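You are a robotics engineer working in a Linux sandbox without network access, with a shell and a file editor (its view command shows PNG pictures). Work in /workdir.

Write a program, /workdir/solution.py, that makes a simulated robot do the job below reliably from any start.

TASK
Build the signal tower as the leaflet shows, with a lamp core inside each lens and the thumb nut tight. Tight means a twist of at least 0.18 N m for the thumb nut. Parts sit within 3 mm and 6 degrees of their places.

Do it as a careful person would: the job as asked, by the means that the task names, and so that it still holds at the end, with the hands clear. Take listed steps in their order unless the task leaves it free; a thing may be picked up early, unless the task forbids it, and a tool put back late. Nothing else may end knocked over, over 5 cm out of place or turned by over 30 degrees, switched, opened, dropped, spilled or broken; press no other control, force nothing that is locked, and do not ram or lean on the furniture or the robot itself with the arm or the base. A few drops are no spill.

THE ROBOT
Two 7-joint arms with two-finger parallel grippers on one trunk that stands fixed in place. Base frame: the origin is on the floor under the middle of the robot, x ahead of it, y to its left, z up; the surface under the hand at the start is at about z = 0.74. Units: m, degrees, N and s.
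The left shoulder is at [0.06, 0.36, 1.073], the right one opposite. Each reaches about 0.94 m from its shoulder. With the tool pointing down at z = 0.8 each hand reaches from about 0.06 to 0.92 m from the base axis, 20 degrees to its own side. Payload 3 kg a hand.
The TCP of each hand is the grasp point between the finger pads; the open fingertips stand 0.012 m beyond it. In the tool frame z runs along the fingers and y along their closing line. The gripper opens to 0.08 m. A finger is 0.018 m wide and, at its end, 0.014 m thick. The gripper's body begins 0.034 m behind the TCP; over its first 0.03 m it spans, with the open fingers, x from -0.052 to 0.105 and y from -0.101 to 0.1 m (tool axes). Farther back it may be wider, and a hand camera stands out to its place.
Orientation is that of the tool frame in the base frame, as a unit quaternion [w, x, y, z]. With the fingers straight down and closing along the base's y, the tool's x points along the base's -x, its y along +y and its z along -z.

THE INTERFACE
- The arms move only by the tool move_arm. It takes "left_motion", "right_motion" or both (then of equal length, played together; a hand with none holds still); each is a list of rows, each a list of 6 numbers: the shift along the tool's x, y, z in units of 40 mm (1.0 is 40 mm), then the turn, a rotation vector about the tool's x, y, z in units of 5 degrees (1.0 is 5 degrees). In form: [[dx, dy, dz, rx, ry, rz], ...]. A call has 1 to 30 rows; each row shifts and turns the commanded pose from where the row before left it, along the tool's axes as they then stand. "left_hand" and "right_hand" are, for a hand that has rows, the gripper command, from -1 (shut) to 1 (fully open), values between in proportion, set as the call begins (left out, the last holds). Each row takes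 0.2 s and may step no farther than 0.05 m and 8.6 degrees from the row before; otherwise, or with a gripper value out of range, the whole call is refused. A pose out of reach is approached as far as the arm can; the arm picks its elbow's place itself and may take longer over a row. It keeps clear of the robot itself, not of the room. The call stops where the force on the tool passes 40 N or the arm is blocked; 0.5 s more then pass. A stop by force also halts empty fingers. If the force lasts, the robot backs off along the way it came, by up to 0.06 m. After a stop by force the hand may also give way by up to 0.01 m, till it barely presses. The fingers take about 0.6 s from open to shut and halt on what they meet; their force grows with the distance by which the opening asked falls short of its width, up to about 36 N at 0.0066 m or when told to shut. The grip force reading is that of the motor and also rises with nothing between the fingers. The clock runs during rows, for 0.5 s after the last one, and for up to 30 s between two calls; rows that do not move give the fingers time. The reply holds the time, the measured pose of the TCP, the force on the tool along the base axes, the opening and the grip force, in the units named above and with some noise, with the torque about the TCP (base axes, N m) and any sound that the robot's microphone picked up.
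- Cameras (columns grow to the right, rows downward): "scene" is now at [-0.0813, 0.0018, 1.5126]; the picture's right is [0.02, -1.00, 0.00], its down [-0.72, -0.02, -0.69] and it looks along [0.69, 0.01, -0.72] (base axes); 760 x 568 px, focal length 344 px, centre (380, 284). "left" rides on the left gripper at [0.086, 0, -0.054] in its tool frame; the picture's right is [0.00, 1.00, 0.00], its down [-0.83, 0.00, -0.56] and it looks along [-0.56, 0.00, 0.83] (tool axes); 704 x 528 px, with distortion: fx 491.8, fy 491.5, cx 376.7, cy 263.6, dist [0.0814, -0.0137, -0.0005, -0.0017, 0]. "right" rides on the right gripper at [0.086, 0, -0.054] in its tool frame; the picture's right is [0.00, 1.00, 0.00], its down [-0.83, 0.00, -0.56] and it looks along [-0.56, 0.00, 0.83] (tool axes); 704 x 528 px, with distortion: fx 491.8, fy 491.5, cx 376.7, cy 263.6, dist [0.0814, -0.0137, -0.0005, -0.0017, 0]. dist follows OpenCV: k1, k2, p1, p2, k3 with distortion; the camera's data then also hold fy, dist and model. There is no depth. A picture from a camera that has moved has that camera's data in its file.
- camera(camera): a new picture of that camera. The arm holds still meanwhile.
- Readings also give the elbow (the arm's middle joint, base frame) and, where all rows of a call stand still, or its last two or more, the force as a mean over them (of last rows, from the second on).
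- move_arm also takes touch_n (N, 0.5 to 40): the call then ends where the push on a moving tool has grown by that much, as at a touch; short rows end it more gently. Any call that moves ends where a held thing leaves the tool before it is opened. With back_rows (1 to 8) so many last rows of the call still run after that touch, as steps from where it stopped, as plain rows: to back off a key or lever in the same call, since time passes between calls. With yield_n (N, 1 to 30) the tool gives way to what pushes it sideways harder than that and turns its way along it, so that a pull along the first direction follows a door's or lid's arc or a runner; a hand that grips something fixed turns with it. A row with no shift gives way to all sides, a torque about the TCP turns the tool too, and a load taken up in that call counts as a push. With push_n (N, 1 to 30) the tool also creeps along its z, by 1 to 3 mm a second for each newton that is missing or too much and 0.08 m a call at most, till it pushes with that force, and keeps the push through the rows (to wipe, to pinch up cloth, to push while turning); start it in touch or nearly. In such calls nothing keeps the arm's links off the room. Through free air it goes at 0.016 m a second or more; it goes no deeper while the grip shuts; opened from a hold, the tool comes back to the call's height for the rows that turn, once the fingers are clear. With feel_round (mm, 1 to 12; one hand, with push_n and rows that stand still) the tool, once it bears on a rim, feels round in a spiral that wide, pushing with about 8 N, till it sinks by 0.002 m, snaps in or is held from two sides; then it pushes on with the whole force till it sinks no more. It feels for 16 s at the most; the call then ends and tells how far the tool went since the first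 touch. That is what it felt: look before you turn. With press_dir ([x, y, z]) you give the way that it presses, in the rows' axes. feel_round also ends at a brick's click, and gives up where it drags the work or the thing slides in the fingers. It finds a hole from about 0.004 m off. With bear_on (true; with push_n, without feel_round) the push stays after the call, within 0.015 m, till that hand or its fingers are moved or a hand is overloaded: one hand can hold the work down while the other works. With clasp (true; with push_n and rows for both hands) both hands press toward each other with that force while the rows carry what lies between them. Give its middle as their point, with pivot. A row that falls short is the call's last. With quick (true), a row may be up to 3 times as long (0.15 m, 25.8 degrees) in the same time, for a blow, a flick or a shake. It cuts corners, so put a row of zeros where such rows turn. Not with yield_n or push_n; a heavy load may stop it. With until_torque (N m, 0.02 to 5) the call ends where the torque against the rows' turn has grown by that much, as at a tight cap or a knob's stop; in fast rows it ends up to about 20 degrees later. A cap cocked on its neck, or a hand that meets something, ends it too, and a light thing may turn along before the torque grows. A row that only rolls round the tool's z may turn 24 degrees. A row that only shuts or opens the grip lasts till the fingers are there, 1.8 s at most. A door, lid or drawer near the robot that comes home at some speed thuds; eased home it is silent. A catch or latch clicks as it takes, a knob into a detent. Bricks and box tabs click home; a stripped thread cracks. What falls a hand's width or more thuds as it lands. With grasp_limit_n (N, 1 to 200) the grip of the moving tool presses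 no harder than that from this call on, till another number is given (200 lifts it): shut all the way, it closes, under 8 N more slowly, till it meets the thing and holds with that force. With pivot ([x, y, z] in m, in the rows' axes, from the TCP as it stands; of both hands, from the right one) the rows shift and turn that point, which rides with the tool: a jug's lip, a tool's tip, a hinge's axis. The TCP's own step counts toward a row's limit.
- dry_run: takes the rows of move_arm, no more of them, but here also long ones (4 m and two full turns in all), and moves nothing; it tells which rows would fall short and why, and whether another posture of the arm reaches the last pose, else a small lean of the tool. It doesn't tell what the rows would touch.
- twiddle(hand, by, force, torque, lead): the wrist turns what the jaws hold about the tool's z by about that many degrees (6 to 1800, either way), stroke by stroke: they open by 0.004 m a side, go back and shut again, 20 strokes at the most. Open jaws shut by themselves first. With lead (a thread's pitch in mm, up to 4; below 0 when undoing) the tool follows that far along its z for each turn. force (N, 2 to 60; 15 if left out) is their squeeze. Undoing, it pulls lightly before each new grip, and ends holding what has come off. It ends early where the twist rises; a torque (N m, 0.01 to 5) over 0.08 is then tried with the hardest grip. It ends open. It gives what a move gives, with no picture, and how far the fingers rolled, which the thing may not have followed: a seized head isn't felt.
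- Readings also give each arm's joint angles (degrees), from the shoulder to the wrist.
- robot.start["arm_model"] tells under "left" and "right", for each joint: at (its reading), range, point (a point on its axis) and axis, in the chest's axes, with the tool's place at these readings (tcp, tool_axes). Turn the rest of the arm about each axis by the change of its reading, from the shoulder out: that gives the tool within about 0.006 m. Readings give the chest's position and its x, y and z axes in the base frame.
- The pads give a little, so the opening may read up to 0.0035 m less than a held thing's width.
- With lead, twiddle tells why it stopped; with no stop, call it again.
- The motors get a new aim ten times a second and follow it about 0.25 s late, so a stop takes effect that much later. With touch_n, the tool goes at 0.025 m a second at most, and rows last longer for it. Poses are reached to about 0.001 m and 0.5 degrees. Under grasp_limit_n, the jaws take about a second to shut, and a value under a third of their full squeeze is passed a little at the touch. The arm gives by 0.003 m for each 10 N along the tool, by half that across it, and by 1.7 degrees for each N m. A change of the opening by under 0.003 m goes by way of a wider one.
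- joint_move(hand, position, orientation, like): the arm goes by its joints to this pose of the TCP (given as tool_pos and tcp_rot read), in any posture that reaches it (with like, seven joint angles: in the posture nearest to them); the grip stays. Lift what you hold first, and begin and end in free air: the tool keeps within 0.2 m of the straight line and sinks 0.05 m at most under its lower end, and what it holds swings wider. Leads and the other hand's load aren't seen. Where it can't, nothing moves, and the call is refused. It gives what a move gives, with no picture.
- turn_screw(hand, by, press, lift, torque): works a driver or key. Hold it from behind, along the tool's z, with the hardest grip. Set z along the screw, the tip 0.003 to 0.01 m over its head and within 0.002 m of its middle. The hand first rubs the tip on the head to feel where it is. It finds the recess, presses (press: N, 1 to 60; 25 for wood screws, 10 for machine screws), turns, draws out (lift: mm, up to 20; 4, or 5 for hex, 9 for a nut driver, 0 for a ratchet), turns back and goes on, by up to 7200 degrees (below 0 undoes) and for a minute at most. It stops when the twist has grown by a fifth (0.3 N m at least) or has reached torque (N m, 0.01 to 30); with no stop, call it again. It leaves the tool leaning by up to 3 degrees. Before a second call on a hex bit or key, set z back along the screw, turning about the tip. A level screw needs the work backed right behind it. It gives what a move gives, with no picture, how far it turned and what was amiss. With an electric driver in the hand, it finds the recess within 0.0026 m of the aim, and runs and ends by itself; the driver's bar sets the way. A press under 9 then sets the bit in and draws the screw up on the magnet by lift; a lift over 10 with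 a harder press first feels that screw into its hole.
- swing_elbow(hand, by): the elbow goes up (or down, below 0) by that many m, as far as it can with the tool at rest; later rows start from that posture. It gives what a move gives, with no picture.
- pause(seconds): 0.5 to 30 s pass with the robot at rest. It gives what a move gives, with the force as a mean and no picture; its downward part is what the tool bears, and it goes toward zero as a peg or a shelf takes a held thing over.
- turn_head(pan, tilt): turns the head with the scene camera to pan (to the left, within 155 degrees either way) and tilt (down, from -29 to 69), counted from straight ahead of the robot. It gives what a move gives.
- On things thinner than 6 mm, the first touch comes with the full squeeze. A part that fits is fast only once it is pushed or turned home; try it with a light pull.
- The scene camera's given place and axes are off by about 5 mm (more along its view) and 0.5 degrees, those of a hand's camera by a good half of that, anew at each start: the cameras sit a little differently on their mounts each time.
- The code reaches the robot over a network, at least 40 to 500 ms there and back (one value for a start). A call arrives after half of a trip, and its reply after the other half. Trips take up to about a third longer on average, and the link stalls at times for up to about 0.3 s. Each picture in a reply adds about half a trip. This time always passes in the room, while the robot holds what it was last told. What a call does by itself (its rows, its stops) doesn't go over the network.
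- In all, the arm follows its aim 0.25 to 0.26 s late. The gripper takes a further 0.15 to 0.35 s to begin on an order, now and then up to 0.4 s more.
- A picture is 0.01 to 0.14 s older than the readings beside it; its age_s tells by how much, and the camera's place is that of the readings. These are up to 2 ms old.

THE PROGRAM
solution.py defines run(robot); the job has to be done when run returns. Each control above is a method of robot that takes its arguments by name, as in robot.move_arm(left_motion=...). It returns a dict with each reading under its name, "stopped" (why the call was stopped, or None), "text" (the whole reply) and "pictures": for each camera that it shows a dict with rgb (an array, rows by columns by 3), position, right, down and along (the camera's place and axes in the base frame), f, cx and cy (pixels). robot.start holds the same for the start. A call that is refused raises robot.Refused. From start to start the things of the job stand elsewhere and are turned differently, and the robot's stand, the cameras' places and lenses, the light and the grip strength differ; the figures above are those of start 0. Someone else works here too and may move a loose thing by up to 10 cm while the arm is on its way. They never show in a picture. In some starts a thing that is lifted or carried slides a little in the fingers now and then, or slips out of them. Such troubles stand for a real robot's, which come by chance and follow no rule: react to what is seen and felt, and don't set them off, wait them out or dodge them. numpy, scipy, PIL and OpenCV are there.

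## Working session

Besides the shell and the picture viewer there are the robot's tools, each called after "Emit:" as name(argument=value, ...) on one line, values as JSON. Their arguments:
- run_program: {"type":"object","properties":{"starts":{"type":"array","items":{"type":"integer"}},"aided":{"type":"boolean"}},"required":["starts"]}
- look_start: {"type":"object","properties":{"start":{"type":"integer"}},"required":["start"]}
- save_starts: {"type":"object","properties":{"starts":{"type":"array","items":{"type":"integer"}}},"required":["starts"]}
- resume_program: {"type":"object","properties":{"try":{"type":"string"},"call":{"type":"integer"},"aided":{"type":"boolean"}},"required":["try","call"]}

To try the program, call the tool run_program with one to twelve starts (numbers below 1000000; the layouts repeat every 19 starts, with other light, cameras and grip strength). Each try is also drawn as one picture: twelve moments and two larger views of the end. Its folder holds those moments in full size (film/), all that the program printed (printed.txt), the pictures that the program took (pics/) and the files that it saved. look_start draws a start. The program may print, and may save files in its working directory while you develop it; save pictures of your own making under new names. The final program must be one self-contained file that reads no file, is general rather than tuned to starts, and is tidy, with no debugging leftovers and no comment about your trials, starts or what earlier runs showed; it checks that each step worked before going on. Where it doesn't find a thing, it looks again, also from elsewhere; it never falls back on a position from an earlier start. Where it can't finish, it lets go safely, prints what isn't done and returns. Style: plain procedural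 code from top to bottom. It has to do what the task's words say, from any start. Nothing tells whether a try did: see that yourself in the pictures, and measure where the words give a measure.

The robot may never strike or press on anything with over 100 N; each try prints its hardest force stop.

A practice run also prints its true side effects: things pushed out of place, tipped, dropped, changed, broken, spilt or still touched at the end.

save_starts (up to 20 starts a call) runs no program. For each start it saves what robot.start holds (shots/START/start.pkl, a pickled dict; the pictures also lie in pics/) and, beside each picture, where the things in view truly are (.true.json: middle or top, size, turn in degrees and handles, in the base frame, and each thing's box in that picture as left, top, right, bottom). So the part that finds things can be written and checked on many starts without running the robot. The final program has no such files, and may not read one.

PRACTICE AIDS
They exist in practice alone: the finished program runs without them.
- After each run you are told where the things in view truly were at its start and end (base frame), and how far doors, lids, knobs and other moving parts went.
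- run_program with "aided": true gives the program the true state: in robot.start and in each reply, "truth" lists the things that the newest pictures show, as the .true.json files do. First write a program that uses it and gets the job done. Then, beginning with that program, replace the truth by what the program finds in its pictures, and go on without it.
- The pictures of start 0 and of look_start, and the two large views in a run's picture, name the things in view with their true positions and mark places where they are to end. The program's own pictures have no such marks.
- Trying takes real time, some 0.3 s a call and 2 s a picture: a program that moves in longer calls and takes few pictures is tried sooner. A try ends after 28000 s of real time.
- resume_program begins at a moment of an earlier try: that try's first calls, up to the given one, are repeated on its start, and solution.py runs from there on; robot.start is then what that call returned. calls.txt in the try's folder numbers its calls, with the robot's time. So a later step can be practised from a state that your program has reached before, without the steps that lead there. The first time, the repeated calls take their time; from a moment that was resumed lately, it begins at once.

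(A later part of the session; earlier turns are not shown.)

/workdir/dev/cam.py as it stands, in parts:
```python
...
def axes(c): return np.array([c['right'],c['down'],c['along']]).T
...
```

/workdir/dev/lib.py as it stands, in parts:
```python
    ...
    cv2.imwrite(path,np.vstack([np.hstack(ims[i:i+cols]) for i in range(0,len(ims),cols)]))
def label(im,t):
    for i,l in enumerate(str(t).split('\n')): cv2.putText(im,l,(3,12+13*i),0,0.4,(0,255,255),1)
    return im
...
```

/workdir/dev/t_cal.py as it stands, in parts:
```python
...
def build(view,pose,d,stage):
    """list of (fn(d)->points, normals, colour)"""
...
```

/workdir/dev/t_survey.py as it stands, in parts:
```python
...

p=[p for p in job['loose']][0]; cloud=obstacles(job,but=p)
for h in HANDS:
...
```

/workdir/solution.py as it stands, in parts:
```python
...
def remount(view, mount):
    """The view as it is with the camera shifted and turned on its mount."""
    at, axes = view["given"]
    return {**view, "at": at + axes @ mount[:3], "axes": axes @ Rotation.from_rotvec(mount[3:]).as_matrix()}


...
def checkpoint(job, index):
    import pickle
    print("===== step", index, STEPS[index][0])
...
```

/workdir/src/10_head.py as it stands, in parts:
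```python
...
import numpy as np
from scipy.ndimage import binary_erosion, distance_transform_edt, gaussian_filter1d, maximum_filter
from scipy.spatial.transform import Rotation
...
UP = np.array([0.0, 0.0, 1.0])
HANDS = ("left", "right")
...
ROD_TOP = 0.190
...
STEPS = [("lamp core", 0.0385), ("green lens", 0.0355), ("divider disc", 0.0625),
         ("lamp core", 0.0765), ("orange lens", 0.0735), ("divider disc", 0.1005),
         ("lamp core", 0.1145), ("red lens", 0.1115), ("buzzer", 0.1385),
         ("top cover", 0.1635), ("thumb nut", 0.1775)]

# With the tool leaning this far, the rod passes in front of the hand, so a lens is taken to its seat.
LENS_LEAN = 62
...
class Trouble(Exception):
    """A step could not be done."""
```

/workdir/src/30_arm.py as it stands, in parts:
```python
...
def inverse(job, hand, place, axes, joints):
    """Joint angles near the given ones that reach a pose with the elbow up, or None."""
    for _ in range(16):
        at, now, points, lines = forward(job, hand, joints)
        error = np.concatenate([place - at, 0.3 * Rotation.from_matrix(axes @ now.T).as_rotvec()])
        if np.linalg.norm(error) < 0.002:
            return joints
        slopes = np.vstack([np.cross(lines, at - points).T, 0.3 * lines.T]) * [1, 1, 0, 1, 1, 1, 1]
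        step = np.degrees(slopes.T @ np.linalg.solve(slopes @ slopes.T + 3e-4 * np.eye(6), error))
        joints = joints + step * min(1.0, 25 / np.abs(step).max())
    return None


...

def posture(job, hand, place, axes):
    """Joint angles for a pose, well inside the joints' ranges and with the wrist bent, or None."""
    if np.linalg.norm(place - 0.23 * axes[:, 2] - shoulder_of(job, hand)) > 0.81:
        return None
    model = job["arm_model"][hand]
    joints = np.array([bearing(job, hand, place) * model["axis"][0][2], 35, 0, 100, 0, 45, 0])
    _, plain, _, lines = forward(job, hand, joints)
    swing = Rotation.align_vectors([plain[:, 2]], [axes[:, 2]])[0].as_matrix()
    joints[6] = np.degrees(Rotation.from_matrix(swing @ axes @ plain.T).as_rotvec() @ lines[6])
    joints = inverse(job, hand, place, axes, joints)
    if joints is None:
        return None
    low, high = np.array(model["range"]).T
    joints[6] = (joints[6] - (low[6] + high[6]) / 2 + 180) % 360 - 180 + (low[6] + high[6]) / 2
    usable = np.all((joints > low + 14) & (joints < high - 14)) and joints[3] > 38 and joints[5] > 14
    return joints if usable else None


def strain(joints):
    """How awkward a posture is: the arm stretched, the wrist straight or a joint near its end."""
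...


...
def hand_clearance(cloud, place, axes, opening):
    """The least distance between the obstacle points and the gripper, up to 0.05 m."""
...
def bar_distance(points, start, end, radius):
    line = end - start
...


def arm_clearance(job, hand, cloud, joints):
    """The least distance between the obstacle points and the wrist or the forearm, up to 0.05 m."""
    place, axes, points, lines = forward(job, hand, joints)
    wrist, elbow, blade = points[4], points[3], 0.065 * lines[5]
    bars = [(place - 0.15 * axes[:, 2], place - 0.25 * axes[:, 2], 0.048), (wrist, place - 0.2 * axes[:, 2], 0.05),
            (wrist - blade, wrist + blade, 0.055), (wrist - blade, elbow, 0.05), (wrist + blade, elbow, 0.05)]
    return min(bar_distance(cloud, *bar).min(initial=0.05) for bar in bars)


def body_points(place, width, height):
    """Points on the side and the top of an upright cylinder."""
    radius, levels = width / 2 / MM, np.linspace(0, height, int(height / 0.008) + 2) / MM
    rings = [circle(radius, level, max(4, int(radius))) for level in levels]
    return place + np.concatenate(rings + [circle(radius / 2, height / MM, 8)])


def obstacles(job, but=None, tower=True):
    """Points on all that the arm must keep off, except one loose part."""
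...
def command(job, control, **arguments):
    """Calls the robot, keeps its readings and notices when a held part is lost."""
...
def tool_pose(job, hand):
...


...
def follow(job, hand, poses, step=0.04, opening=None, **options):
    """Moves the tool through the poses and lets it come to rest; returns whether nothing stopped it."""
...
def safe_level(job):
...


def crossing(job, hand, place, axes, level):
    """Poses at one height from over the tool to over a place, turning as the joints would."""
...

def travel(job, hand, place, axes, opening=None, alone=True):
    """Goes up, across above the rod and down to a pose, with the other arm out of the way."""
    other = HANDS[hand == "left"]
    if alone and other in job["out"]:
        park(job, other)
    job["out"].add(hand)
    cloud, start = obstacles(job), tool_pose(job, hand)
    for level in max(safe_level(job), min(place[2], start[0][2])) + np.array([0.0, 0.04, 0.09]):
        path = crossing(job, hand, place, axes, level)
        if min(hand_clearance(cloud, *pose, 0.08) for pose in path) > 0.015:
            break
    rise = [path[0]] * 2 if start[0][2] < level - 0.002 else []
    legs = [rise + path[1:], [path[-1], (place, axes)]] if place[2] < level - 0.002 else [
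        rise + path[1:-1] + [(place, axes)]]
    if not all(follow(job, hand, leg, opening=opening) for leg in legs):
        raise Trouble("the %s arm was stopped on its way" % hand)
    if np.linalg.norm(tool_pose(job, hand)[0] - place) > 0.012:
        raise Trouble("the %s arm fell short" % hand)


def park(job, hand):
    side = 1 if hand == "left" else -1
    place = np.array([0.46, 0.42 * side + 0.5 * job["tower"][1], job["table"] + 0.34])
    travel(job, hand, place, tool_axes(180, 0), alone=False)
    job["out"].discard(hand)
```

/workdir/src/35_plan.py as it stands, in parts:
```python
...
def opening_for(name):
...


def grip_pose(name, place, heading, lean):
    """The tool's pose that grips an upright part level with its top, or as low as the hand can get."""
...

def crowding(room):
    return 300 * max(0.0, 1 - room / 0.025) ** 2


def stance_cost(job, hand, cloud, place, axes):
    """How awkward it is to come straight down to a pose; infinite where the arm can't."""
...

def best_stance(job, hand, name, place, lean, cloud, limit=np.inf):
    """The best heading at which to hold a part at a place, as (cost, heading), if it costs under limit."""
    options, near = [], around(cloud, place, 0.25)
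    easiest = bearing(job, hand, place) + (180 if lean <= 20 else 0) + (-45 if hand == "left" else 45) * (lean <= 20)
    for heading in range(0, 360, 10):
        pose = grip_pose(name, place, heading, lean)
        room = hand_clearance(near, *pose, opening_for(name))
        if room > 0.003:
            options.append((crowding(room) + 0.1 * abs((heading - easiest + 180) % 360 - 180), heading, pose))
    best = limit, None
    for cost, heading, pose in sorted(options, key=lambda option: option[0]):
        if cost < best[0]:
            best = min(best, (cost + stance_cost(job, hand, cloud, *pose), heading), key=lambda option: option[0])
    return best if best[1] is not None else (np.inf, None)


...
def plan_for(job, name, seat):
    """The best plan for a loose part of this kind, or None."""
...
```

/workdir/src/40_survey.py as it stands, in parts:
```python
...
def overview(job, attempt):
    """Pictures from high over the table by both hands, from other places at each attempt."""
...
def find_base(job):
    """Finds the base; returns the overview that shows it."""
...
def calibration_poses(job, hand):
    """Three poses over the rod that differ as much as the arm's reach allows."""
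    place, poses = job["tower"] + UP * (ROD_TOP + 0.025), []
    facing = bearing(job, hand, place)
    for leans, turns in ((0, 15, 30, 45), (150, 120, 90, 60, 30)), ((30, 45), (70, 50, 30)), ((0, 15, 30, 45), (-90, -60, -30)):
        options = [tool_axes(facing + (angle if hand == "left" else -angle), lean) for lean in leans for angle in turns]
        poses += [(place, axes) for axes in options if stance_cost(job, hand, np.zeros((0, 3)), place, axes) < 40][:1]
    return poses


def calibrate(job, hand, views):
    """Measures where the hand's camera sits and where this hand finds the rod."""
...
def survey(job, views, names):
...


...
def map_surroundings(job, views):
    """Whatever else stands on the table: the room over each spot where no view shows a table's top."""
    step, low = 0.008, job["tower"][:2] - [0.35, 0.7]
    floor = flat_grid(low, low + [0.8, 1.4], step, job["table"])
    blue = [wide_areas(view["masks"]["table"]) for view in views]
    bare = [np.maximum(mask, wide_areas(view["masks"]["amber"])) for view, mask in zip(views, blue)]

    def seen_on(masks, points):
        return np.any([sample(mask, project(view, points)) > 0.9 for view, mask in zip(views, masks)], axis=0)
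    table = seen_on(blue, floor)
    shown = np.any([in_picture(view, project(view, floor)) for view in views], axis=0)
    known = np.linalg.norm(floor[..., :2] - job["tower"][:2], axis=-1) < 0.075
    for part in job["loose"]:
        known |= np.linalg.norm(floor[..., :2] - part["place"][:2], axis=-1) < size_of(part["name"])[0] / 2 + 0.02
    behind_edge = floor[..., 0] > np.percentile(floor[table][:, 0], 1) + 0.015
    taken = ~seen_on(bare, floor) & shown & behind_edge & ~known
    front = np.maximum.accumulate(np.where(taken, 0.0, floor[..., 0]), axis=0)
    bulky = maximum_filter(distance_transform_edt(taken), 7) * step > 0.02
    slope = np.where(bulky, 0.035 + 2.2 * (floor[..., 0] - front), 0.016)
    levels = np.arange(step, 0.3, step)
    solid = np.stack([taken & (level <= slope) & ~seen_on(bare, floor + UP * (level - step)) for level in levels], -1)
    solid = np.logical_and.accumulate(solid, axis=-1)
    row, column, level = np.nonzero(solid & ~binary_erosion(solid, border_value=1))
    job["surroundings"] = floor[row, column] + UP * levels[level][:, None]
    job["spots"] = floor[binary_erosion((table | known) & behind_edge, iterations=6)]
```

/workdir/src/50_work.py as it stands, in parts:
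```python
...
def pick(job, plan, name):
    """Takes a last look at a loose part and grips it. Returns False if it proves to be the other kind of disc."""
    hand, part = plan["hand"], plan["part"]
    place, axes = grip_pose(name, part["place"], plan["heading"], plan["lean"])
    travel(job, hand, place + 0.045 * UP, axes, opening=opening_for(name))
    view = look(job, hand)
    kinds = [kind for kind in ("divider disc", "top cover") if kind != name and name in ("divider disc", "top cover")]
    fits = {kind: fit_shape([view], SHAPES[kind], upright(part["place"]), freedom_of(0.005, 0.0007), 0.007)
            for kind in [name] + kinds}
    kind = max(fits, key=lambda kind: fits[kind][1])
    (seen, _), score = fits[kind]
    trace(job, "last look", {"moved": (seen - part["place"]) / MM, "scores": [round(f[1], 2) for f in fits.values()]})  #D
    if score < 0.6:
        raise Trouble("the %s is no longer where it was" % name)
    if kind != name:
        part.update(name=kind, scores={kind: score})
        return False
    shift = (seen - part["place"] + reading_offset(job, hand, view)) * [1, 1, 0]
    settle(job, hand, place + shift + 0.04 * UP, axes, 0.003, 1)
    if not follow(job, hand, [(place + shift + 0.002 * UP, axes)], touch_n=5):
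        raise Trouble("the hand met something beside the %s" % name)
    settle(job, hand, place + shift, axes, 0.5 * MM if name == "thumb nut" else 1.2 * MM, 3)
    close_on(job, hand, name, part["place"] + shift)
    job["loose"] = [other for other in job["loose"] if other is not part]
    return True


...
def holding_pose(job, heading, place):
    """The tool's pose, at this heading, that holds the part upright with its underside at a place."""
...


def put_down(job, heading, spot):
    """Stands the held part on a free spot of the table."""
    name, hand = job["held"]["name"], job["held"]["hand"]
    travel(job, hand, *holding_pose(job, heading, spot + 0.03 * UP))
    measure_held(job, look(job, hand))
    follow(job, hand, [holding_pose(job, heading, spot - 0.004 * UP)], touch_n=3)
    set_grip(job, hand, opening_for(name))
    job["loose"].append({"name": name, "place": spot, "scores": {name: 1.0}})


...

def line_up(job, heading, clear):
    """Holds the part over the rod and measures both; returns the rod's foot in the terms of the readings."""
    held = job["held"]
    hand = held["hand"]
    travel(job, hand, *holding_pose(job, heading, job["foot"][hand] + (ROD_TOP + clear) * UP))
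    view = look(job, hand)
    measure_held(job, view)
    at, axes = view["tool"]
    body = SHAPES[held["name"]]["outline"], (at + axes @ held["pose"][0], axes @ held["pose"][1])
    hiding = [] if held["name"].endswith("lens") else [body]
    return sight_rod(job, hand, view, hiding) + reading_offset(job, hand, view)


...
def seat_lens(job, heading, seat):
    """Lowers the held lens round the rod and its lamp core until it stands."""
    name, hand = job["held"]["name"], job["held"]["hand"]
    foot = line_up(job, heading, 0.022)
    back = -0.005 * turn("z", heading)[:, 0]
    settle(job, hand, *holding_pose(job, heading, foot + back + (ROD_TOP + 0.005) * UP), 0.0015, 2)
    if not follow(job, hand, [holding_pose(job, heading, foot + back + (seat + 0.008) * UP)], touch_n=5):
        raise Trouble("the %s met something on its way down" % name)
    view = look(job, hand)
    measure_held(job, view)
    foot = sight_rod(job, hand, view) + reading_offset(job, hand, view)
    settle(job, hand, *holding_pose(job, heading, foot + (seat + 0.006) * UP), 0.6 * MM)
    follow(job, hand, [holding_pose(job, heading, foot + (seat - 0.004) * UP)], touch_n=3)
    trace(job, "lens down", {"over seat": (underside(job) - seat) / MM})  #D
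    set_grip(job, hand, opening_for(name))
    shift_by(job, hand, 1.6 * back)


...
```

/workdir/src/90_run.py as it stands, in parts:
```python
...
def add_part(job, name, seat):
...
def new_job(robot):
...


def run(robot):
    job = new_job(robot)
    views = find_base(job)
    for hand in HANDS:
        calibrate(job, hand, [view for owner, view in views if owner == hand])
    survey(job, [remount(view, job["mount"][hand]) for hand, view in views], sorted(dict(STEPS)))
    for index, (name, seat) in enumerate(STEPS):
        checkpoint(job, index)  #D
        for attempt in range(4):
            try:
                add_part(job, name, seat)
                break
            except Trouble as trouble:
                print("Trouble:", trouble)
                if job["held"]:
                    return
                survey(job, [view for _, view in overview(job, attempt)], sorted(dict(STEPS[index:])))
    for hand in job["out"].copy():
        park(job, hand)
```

View /tmp/a.png

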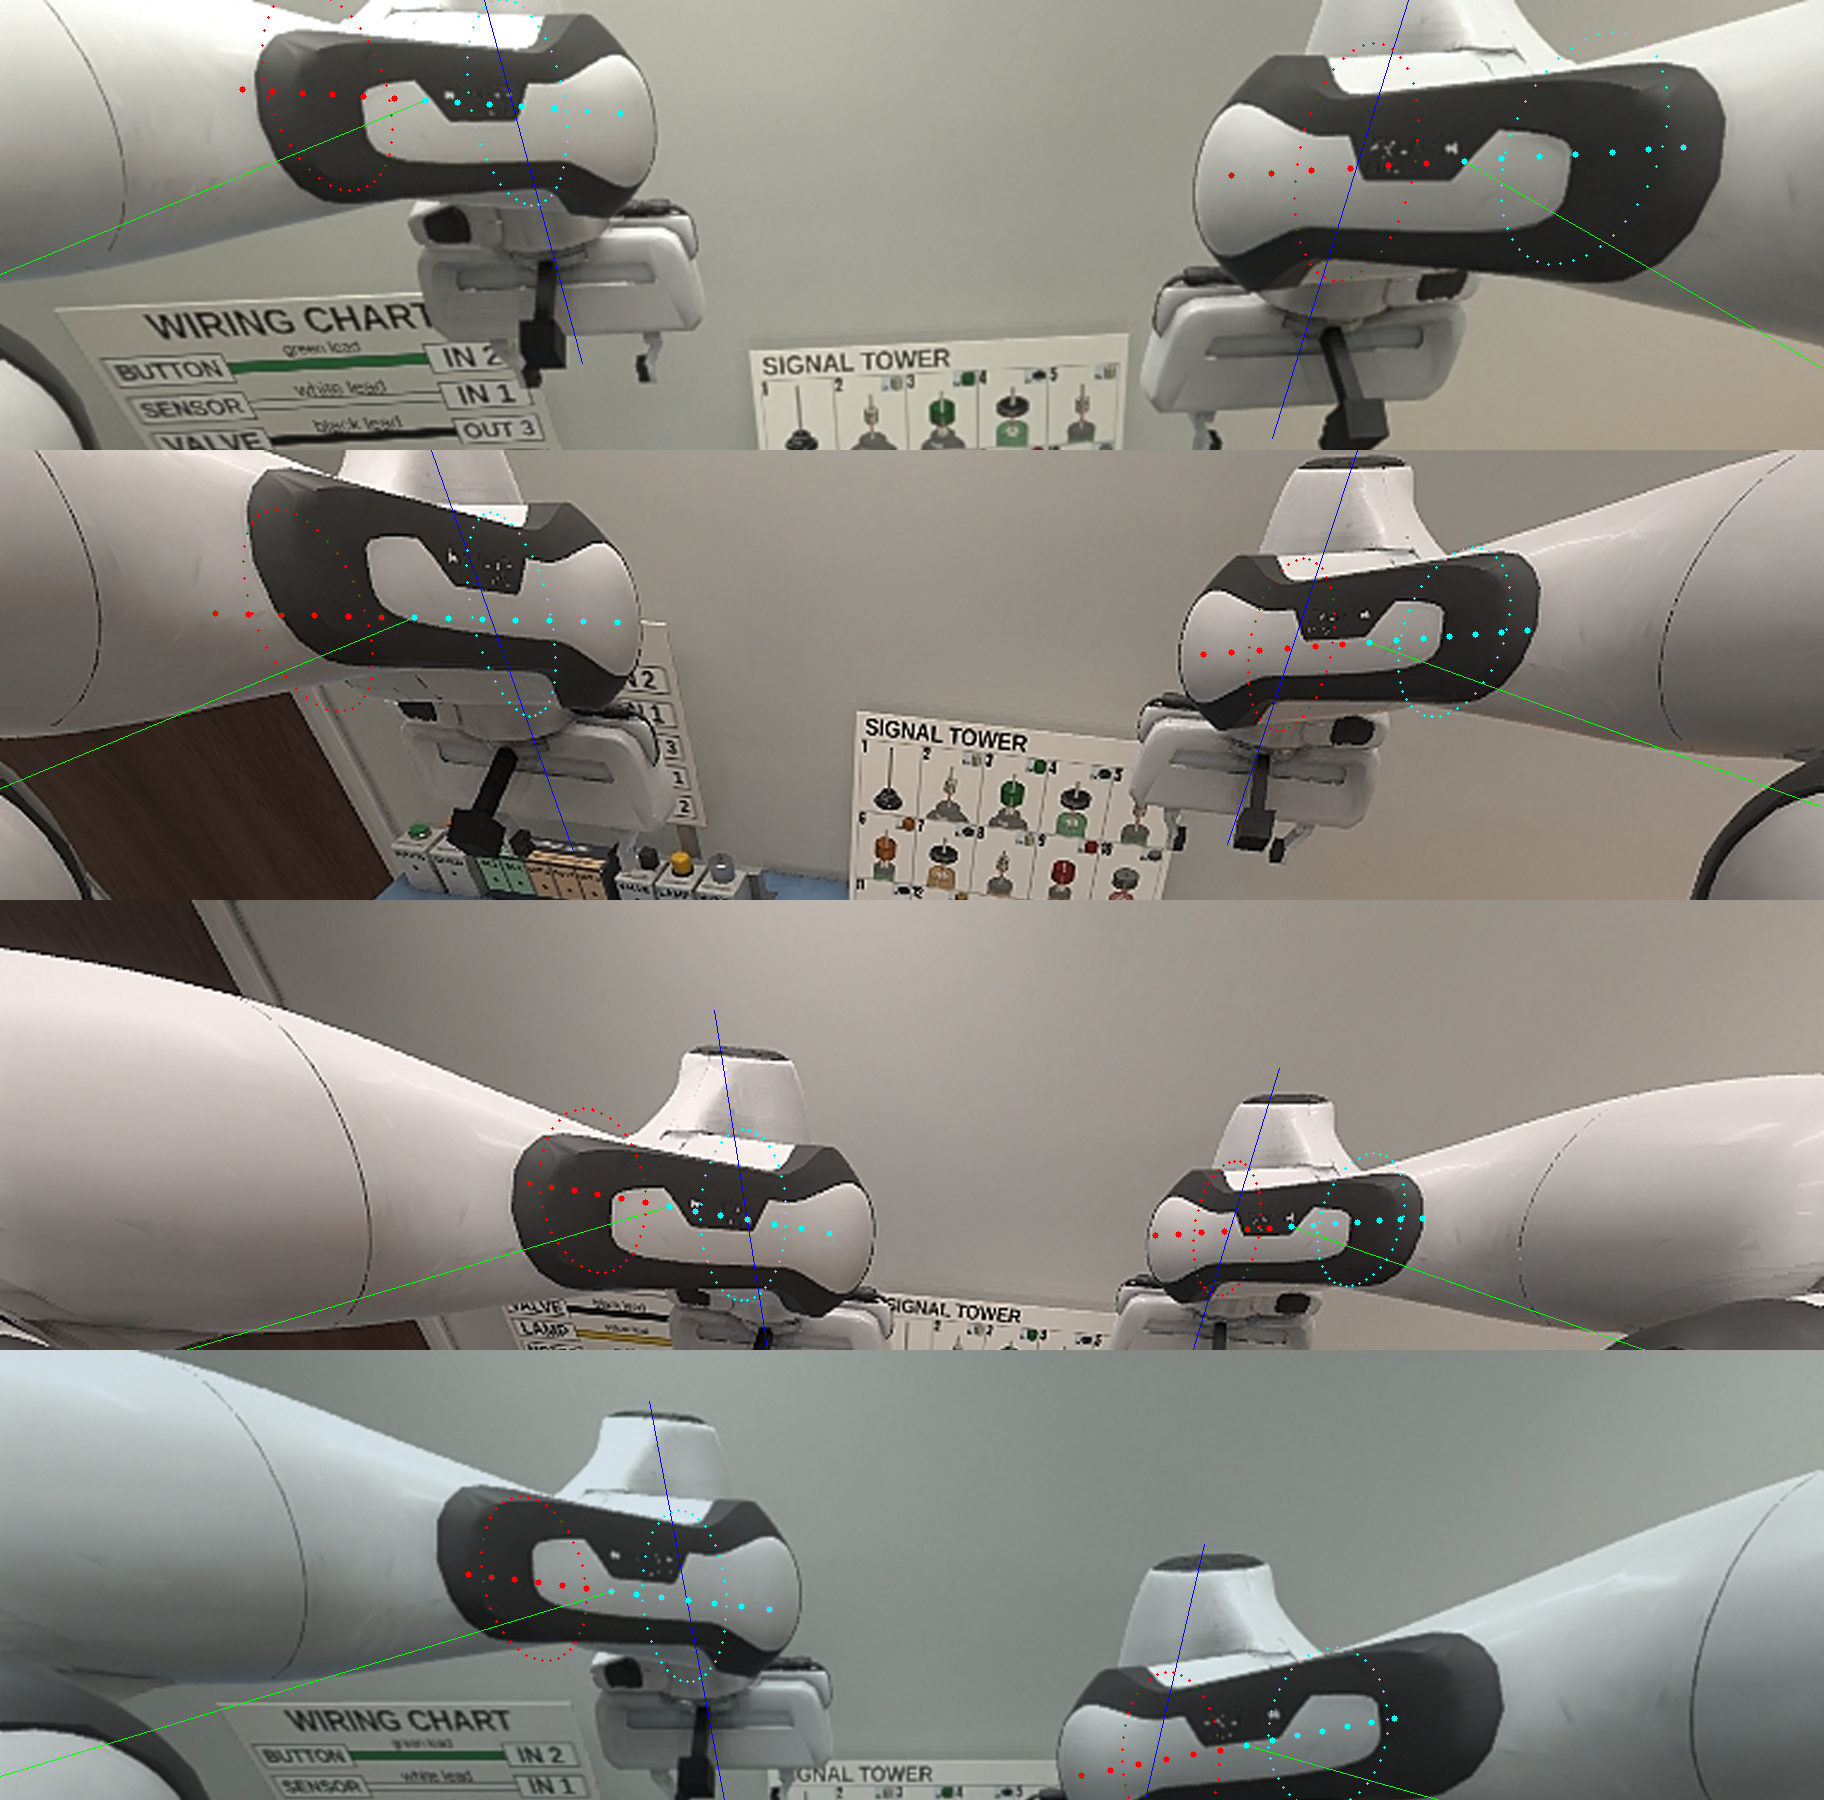

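```bash
cd /workdir && python - <<'E'
s=open('src/30_arm.py').read()
s=s.replace('''"""Joint angles near the given ones that reach a pose with the elbow up, or None."""''','''"""Joint angles near the given ones that reach a pose with the same swing of the elbow, or None."""''')
s=s.replace('def posture(job, hand, place, axes):','def posture(job, hand, place, axes, swing=0):')
s=s.replace('''    swing = Rotation.align_vectors([plain[:, 2]], [axes[:, 2]])[0].as_matrix()
    joints[6] = np.degrees(Rotation.from_matrix(swing @ axes @ plain.T).as_rotvec() @ lines[6])
''','''    tip = Rotation.align_vectors([plain[:, 2]], [axes[:, 2]])[0].as_matrix()
    joints[6] = np.degrees(Rotation.from_matrix(tip @ axes @ plain.T).as_rotvec() @ lines[6])
    joints[[0, 2]] += -0.8 * swing, swing
''')
a=s.index('    wrist, elbow, blade'); b=s.index('def body_points')
s=s[:a]+'''    wrist, inward = points[4], lines[5] * (-1 if hand == "left" else 1)
    forearm = wrist + 0.22 * lines[4] * np.sign((points[3] - wrist) @ lines[4])
    bars = [(place - 0.15 * axes[:, 2], place - 0.25 * axes[:, 2], 0.048), (wrist, place - 0.207 * axes[:, 2], 0.05),
            (wrist, wrist + 0.085 * inward, 0.052), (wrist + 0.08 * inward, forearm + 0.02 * inward, 0.047),
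            (forearm, points[3], 0.06)]
    return min(bar_distance(cloud, *bar).min(initial=0.05) for bar in bars)


def crowding(room):
    return 300 * max(0.0, 1 - room / 0.025) ** 2


def stance(job, hand, cloud, place, axes):
    """How awkward it is to come straight down to a pose (infinite where the arm can't), and the elbow's swing."""
    best = np.inf, 0
    for swing in 0, 25, -25, 50, -50:
        low = posture(job, hand, place, axes, swing)
        high = None if low is None else posture(job, hand, np.append(place[:2], safe_level(job)), axes, swing)
        if high is None and swing == 0:
            break
        room = 0 if high is None else arm_clearance(job, hand, cloud, low)
        if room > 0.006:
            best = min(best, (max(strain(low), strain(high)) + crowding(room - 0.004) + 0.6 * abs(swing), swing))
        if room > 0.025:
            break
    return best


'''+s[b:]
a=s.index('def travel'); b=s.index('def park')
s=s[:a]+'''def set_elbow(job, hand, cloud, place, axes):
    """Before going down to a pose, changes the arm's posture if the present one lacks room there."""
    joints = inverse(job, hand, place, axes, np.array(job["now"][hand + "_joint angles"]))
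    if joints is not None and arm_clearance(job, hand, cloud, joints) > 0.022 and joints[5] > 20:
        return
    like = posture(job, hand, *tool_pose(job, hand), stance(job, hand, cloud, place, axes)[1])
    if like is not None and np.abs(like - job["now"][hand + "_joint angles"]).max() > 4:
        command(job, "joint_move", hand=hand, position=list(job["now"][hand + "_tool_pos"]),
                orientation=list(job["now"][hand + "_tcp_rot"]), like=like.tolist())


def travel(job, hand, place, axes, opening=None, deeper=0.0, alone=True):
    """Goes up, across above the rod and down to a pose, from which the tool may then go deeper."""
    other = HANDS[hand == "left"]
    if alone and other in job["out"]:
        park(job, other)
    job["out"].add(hand)
    cloud, start = obstacles(job), tool_pose(job, hand)
    for level in max(safe_level(job), min(place[2], start[0][2])) + np.array([0.0, 0.04, 0.09]):
        path = crossing(job, hand, place, axes, level)
        if min(hand_clearance(cloud, *pose, 0.08) for pose in path) > 0.015:
            break
    rise = [path[0]] * 2 if start[0][2] < level - 0.002 else []
    over = np.append(place[:2], max(level, place[2])), axes
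    arrived = follow(job, hand, rise + path[1:-1] + [over], opening=opening)
    if arrived and deeper:
        set_elbow(job, hand, cloud, place - deeper * UP, axes)
    if arrived and place[2] < level - 0.002:
        arrived = follow(job, hand, [over, (place, axes)])
    if not arrived or np.linalg.norm(tool_pose(job, hand)[0] - place) > 0.012:
        raise Trouble("the %s arm did not get to where it should" % hand)


'''+s[b:]
open('src/30_arm.py','w').write(s)
s=open('src/35_plan.py').read()
a=s.index('def crowding'); b=s.index('def best_stance')
s=s[:a]+s[b:]
s=s.replace('stance_cost(job, hand, cloud, *pose)','stance(job, hand, cloud, *pose)[0]')
open('src/35_plan.py','w').write(s)
s=open('src/40_survey.py').read()
s=s.replace('stance_cost(job, hand, np.zeros((0, 3)), place, axes) < 40','stance(job, hand, np.zeros((0, 3)), place, axes)[0] < 40')
s=s.replace('''    front = np.maximum.accumulate(np.where(taken, 0.0, floor[..., 0]), axis=0)
    bulky = maximum_filter(distance_transform_edt(taken), 7) * step > 0.02
    slope = np.where(bulky, 0.035 + 2.2 * (floor[..., 0] - front), 0.016)
''','''    depth = floor[..., 0] - np.maximum.accumulate(np.where(taken, 0.0, floor[..., 0]), axis=0)
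    bulky = taken & (maximum_filter(distance_transform_edt(taken), 7) * step > 0.02)

    # Thin things lie flat, and the bulky thing nearest to the base is the leaflet, which leans back.
    away = np.where(bulky, np.linalg.norm(floor - job["tower"], axis=-1), np.inf)
    nearest = np.unravel_index(away.argmin(), away.shape)
    things = label(bulky & (floor[..., 0] < floor[nearest][0] + 0.06))[0]
    leaflet = np.any(things == things[nearest], axis=0)
    slope = np.where(bulky, np.where(leaflet, 0.004, 0.1) + 2.2 * depth, 0.016)
''')
open('src/40_survey.py','w').write(s)
s=open('src/10_head.py').read()
s=s.replace('gaussian_filter1d, maximum_filter','gaussian_filter1d, label, maximum_filter')
a=s.index('STEPS = '); b=s.index('# With the tool')
s=s[:a]+'''STEPS = [("lamp core", 0.038), ("green lens", 0.035), ("divider disc", 0.0618),
         ("lamp core", 0.0758), ("orange lens", 0.0728), ("divider disc", 0.0997),
         ("lamp core", 0.1137), ("red lens", 0.1107), ("buzzer", 0.1376),
         ("top cover", 0.1624), ("thumb nut", 0.1763)]

'''+s[b:]
open('src/10_head.py','w').write(s)
s=open('src/50_work.py').read()
s=s.replace('axes, opening=opening_for(name))\n    view','axes, opening=opening_for(name), deeper=0.045)\n    view')
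s=s.replace('holding_pose(job, heading, spot + 0.03 * UP))','holding_pose(job, heading, spot + 0.035 * UP), deeper=0.035)')
s=s.replace('def line_up(job, heading, clear):','def line_up(job, heading, clear, deeper=0.0):').replace('''(ROD_TOP + clear) * UP))''','''(ROD_TOP + clear) * UP), deeper=deeper)''')
s=s.replace('line_up(job, heading, 0.022)','line_up(job, heading, 0.022, ROD_TOP + 0.022 - seat)')
open('src/50_work.py','w').write(s)
E
sed -i 's/^def label(im,t)/def caption(im,t)/' dev/lib.py
cat > dev/resume.py <<'E'
# resume.py RUN STEP [extra.py]  -> builds solution.py that continues at that step; prints the call number
import sys,base64,zlib,re,subprocess
run,step=sys.argv[1],int(sys.argv[2])
blob=base64.b64encode(zlib.compress(open(f'/workdir/runs/{run}/job{step:02d}.pkl','rb').read())).decode()
extra=open(sys.argv[3]).read() if len(sys.argv)>3 else 'def resumed(job):\n    build(job, %d)\n'%step
open('/tmp/res.py','w').write(f'''
def run(robot):
    import pickle, zlib, base64
    job = new_job(robot); job.update(pickle.loads(zlib.decompress(base64.b64decode("{blob}"))))
    resumed(job)
'''+extra)
subprocess.run(['/workdir/dev/build.sh','dev','/tmp/res.py'])
L=open(f'/workdir/runs/{run}/printed.txt').read().split('===== step %d '%step)[0].strip().split('\n')
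print(L[-3:]); t=float(L[-1].split()[0])
for l in open(f'/workdir/runs/{run}/calls.txt'):
    w=l.split()
    if w and w[0].isdigit() and t-1<float(w[1])<t+6: print(l.strip())
E
python - <<'E'
s=open('/workdir/src/90_run.py').read()
a=s.index('def run(')
s=s[:a]+'''def build(job, first):
    for index, (name, seat) in list(enumerate(STEPS))[first:]:
        checkpoint(job, index)  #D
        for attempt in range(3):
            try:
                add_part(job, name, seat)
                break
            except Trouble as trouble:
                print("Trouble:", trouble)
                if job["held"]:
                    return
                survey(job, [view for _, view in overview(job, attempt)], sorted(dict(STEPS[index:])))
    for hand in job["out"].copy():
        park(job, hand)


def run(robot):
    job = new_job(robot)
    views = find_base(job)
    for hand in HANDS:
        calibrate(job, hand, [view for owner, view in views if owner == hand])
    survey(job, [remount(view, job["mount"][hand]) for hand, view in views], sorted(dict(STEPS)))
    build(job, 0)
'''
open('/workdir/src/90_run.py','w').write(s)
s=open('/workdir/dev/t_survey.py').read()
s=s[:s.index('p=[p for p in job')]+'''
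job['stack']=0.177
t=time.time(); print(plan_for(job,'thumb nut',0.1775),time.time()-t)
p=job['loose'][0]; cloud=obstacles(job,but=p)
for h in HANDS:
    pose=grip_pose('thumb nut',p['place'],180,0)
    for sw in (-50,-25,0,25,50):
        q=posture(job,h,*pose,sw); print(h,sw,hand_clearance(cloud,*pose,0.044),q is not None and (q.round(),round(arm_clearance(job,h,cloud,q),3)))
'''
open('/workdir/dev/t_survey.py','w').write(s)
E
python dev/t_survey.py | tail -23; python dev/resume.py 007_start0 10; head -3 runs/007_start0/calls.txt
```

```text
stock {'name': 'divider disc', 'place': array([ 0.5154, -0.0221,  0.7406]), 'seen': {'divider disc': [1.0, 1.0], 'top cover': [0.89, 0.86]}}
stock {'name': 'lamp core', 'place': array([0.6842, 0.15  , 0.7398]), 'seen': {'lamp core': [0.95, 0.95, 0.91]}}
stock {'name': 'red lens', 'place': array([0.5639, 0.1293, 0.7381]), 'seen': {'red lens': [0.95, 0.9, 0.89]}}
stock {'name': 'lamp core', 'place': array([ 0.7004, -0.1147,  0.7397]), 'seen': {'lamp core': [0.95, 0.93]}}
stock {'name': 'thumb nut', 'place': array([0.7492, 0.0047, 0.7385]), 'seen': {'thumb nut': [0.95, 0.92, 0.88, 0.85]}}
stock {'name': 'orange lens', 'place': array([0.6012, 0.2469, 0.7398]), 'seen': {'orange lens': [0.92, 0.67]}}
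stock {'name': 'lamp core', 'place': array([ 0.7438, -0.0811,  0.7397]), 'seen': {'lamp core': [0.9, 0.88]}}
stock {'name': 'buzzer', 'place': array([ 0.5675, -0.239 ,  0.7383]), 'seen': {'buzzer': [0.87, 0.84]}}
stock {'name': 'green lens', 'place': array([ 0.7419, -0.1791,  0.7389]), 'seen': {'green lens': [0.86, 0.64]}}
6.879751443862915
0.4587075710296631 12189
lamp core {'cost': np.float64(50.62590269343383), 'hand': 'right', 'lean': 0, 'heading': 200, 'goal heading': 260} 2.3
green lens {'cost': np.float64(106.9072236343162), 'hand': 'right', 'lean': 62, 'heading': 50, 'goal heading': 120} 0.9
divider disc {'cost': np.float64(55.838218517157614), 'hand': 'left', 'lean': 15, 'heading': 100, 'goal heading': 110} 2.8
lamp core {'cost': np.float64(51.64846948553524), 'hand': 'right', 'lean': 0, 'heading': 230, 'goal heading': 260} 1.4
orange lens {'cost': np.float64(93.5443715324106), 'hand': 'left', 'lean': 62, 'heading': 300, 'goal heading': 250} 0.7
divider disc {'cost': np.float64(59.01571264493067), 'hand': 'left', 'lean': 15, 'heading': 170, 'goal heading': 110} 0.8
lamp core {'cost': np.float64(58.288324501902075), 'hand': 'left', 'lean': 0, 'heading': 80, 'goal heading': 110} 0.4
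red lens {'cost': np.float64(57.1718189989071), 'hand': 'right', 'lean': 62, 'heading': 320, 'goal heading': 320} 1.0
buzzer {'cost': np.float64(64.38296876606205), 'hand': 'left', 'lean': 0, 'heading': 90, 'goal heading': 110} 1.5
top cover {'cost': np.float64(58.82158040780428), 'hand': 'left', 'lean': 0, 'heading': 100, 'goal heading': 110} 0.7
thumb nut {'cost': np.float64(130.42543711993306), 'hand': 'right', 'lean': 0, 'heading': 180, 'goal heading': 260} 1.3
None 2.86102294921875e-05
1112 solution.py
['   458.7 move l n=2 p=[649.5, 76.3, 945.4] hd=110 ln=-0.6 gap=68.1 F=[0.4, -0.2, 0.3] T=-0.02 q=[39, 26, -15, 102, 9, 52, -50]  ', ' 458.7 ROD shift=[-0.038, -0.021, -0.025] points=[69, 0, 0] agree=[0.72, 0.0, 0.0]', ' 458.7 SEAT score=0.896 off=[0.663, 0.508, -1.16] tilt=0.097']
215 458.7 s move_arm
216 459.1 s camera
1 2.0 s move_arm
2 2.3 s camera
3 4.4 s move_armTraceback (most recent call last):
  File "/workdir/dev/t_survey.py", line 23, in <module>
    p=job['loose'][0]; cloud=obstacles(job,but=p)
      ~~~~~~~~~~~~^^^
IndexError: list index out of range
```

```bash
cd /workdir && cat > /tmp/x.py <<'E'
def resumed(job):
    survey(job, [view for _, view in overview(job, 0)], ["thumb nut"])
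    build(job, 10)
E
python dev/resume.py 007_start0 10 /tmp/x.py | tail -2
```

```text
215 458.7 s move_arm
216 459.1 s camera
```

Emit:
resume_program(try="007_start0", call=216)

```text
start 0: the program ran to its end; ended at 712 s after 40 calls; force stops 0; side effects: none; picture: runs/008_start0/film.png
truly, at the start (base frame, m): lamp core middle [0.744, -0.081, 0.752], turned -97.0 degrees; green lens middle [0.742, -0.179, 0.755], turned -166.0 degrees; divider disc middle [0.516, -0.022, 0.747], turned 69.0 degrees; lamp core middle [0.683, 0.151, 0.752], turned -84.0 degrees; orange lens middle [0.6, 0.247, 0.755], turned 71.0 degrees; divider disc middle [0.608, 0.356, 0.747], turned 28.0 degrees; lamp core middle [0.7, -0.115, 0.752], turned 169.0 degrees; red lens middle [0.563, 0.131, 0.755], turned -158.0 degrees; buzzer middle [0.567, -0.239, 0.752], turned -88.0 degrees; top cover middle [0.742, 0.351, 0.747], turned -153.0 degrees; thumb nut middle [0.749, 0.004, 0.748], turned 0.0 degrees; black plug middle [0.683, 0.467, 0.747], turned -90.0 degrees; black lead middle [0.571, 0.494, 0.743]; black plug middle [0.683, 0.521, 0.747], turned -90.0 degrees; leaflet middle [0.869, 0.075, 0.883], turned -90.0 degrees
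truly, at the end (base frame, m): green lens middle [0.648, 0.075, 0.79], turned -106.0 degrees; divider disc middle [0.648, 0.075, 0.809], turned 107.0 degrees; orange lens middle [0.648, 0.075, 0.828], turned 17.0 degrees; divider disc middle [0.648, 0.075, 0.847], turned -29.0 degrees; red lens middle [0.648, 0.075, 0.865], turned -157.0 degrees; buzzer middle [0.649, 0.075, 0.89], turned -60.0 degrees; top cover middle [0.648, 0.076, 0.909], turned -146.0 degrees; thumb nut middle [0.648, 0.075, 0.924], turned -145.0 degrees; black lead middle [0.571, 0.494, 0.743]; grey t-shirt middle [0.515, -0.542, 0.75]; white lead middle [0.571, 0.602, 0.743]; black plug middle [0.683, 0.467, 0.747], turned -90.0 degrees; black plug middle [0.683, 0.521, 0.747], turned -90.0 degrees; white plug middle [0.682, 0.575, 0.747], turned -90.0 degrees; white plug middle [0.682, 0.629, 0.747], turned -90.0 degrees
.5] T=0.0 q=[-1, 57, 62, 73, -49, 78, -22]   
 498.4 IN HAND score=0.865 shift=[0.422, 0.089, -0.469] tilt=0.715
 498.4 ROD shift=[0.017, 0.012, -0.025] points=[69, 0, 0] agree=[0.72, 0.0, 0.0]
   500.6 move r n=3 p=[647.6, 74.8, 948.1] hd=-100 ln=-0.2 gap=25.8 F=[-0.5, 0.6, 0.9] T=0.01 q=[-2, 58, 61, 76, -50, 74, -21]   
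   501.9 move r n=2 p=[648.4, 74.9, 948.7] hd=-100 ln=-0.2 gap=25.8 F=[0.3, -0.4, -1.0] T=-0.01 q=[-2, 58, 61, 75, -50, 75, -21]   
   503.2 move r n=2 p=[647.2, 76.0, 948.7] hd=-100 ln=-0.2 gap=25.8 F=[0.3, -0.2, -1.5] T=0.01 q=[-2, 58, 61, 75, -50, 74, -21]   
   504.5 move r n=2 p=[649.1, 76.1, 948.8] hd=-100 ln=-0.2 gap=25.8 F=[0.2, -0.5, -0.8] T=-0.03 q=[-2, 58, 60, 75, -50, 75, -21]   
   505.8 move r n=2 p=[648.0, 75.9, 949.1] hd=-100 ln=-0.2 gap=25.8 F=[0.5, -0.1, -0.4] T=0.02 q=[-2, 58, 61, 75, -50, 75, -21]   
   507.0 move r n=2 p=[647.9, 76.4, 949.4] hd=-100 ln=-0.2 gap=25.8 F=[-0.3, -0.3, -0.9] T=0.04 q=[-2, 59, 62, 75, -51, 75, -20]   
 507.0 SETTLED tries=6 left=[0.124, -0.793, -0.698]
   508.5 move r n=2 p=[648.1, 75.7, 943.6] hd=-100 ln=-0.2 gap=25.8 F=[-0.1, 0.8, -0.1] T=-0.01 q=[-2, 59, 62, 75, -51, 74, -20] {'touch_n': 3} STOP stopped in row 2 (right hand): the force on the tool changed by as much as was asked; the commanded pose now l 
 508.5 NUT DOWN over tip=-1.538
   575.8 twid r n=0 p=[648.9, 74.8, 941.7] hd=129 ln=0.3 gap=40.7 F=[-0.2, -0.7, 0.3] T=0.04 q=[35, 40, 1, 78, -1, 61, 88] {'hand': 'right', 'by': 1800, 'force': 12, 'torque': 0.26, 'lead': 1}  ['fingers rolled: 1030.0', 'strokes: 7']
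   643.4 twid r n=0 p=[647.9, 75.1, 939.5] hd=107 ln=0.8 gap=39.9 F=[-0.2, -0.4, 1.0] T=0.01 q=[41, 40, -6, 79, 6, 61, 106] {'hand': 'right', 'by': 1800, 'force': 12, 'torque': 0.26, 'lead': 1}  ['fingers rolled: 920.0', 'strokes: 6']
   704.2 twid r n=0 p=[647.8, 75.0, 939.1] hd=-104 ln=-0.4 gap=39.4 F=[0.2, 0.0, -0.3] T=0.0 q=[23, 42, 18, 79, -13, 61, -33] {'hand': 'right', 'by': 1800, 'force': 12, 'torque': 0.26, 'lead': 1} STOP the twist at the wrist rose to the torque asked for ['fingers rolled: 389.0', 'strokes: 6']
   706.2 move r n=2 p=[646.0, 74.5, 962.1] hd=-104 ln=-0.4 gap=39.4 F=[-0.1, 0.2, -0.3] T=-0.01 q=[23, 40, 18, 78, -13, 64, -33]   
 706.2 ROD shift=[0.085, 0.074, -0.013] points=[70, 0, 0] agree=[0.73, 0.0, 0.0]
 706.2 SEAT score=0.843 off=[0.173, 0.546, -0.202] tilt=0.792
   711.8 move r n=19 p=[463.5, -384.3, 1082.0] hd=-180 ln=-0.1 gap=39.4 F=[0.5, -0.3, -0.4] T=0.01 q=[-1, -26, -2, 143, -1, 62, -3]
```

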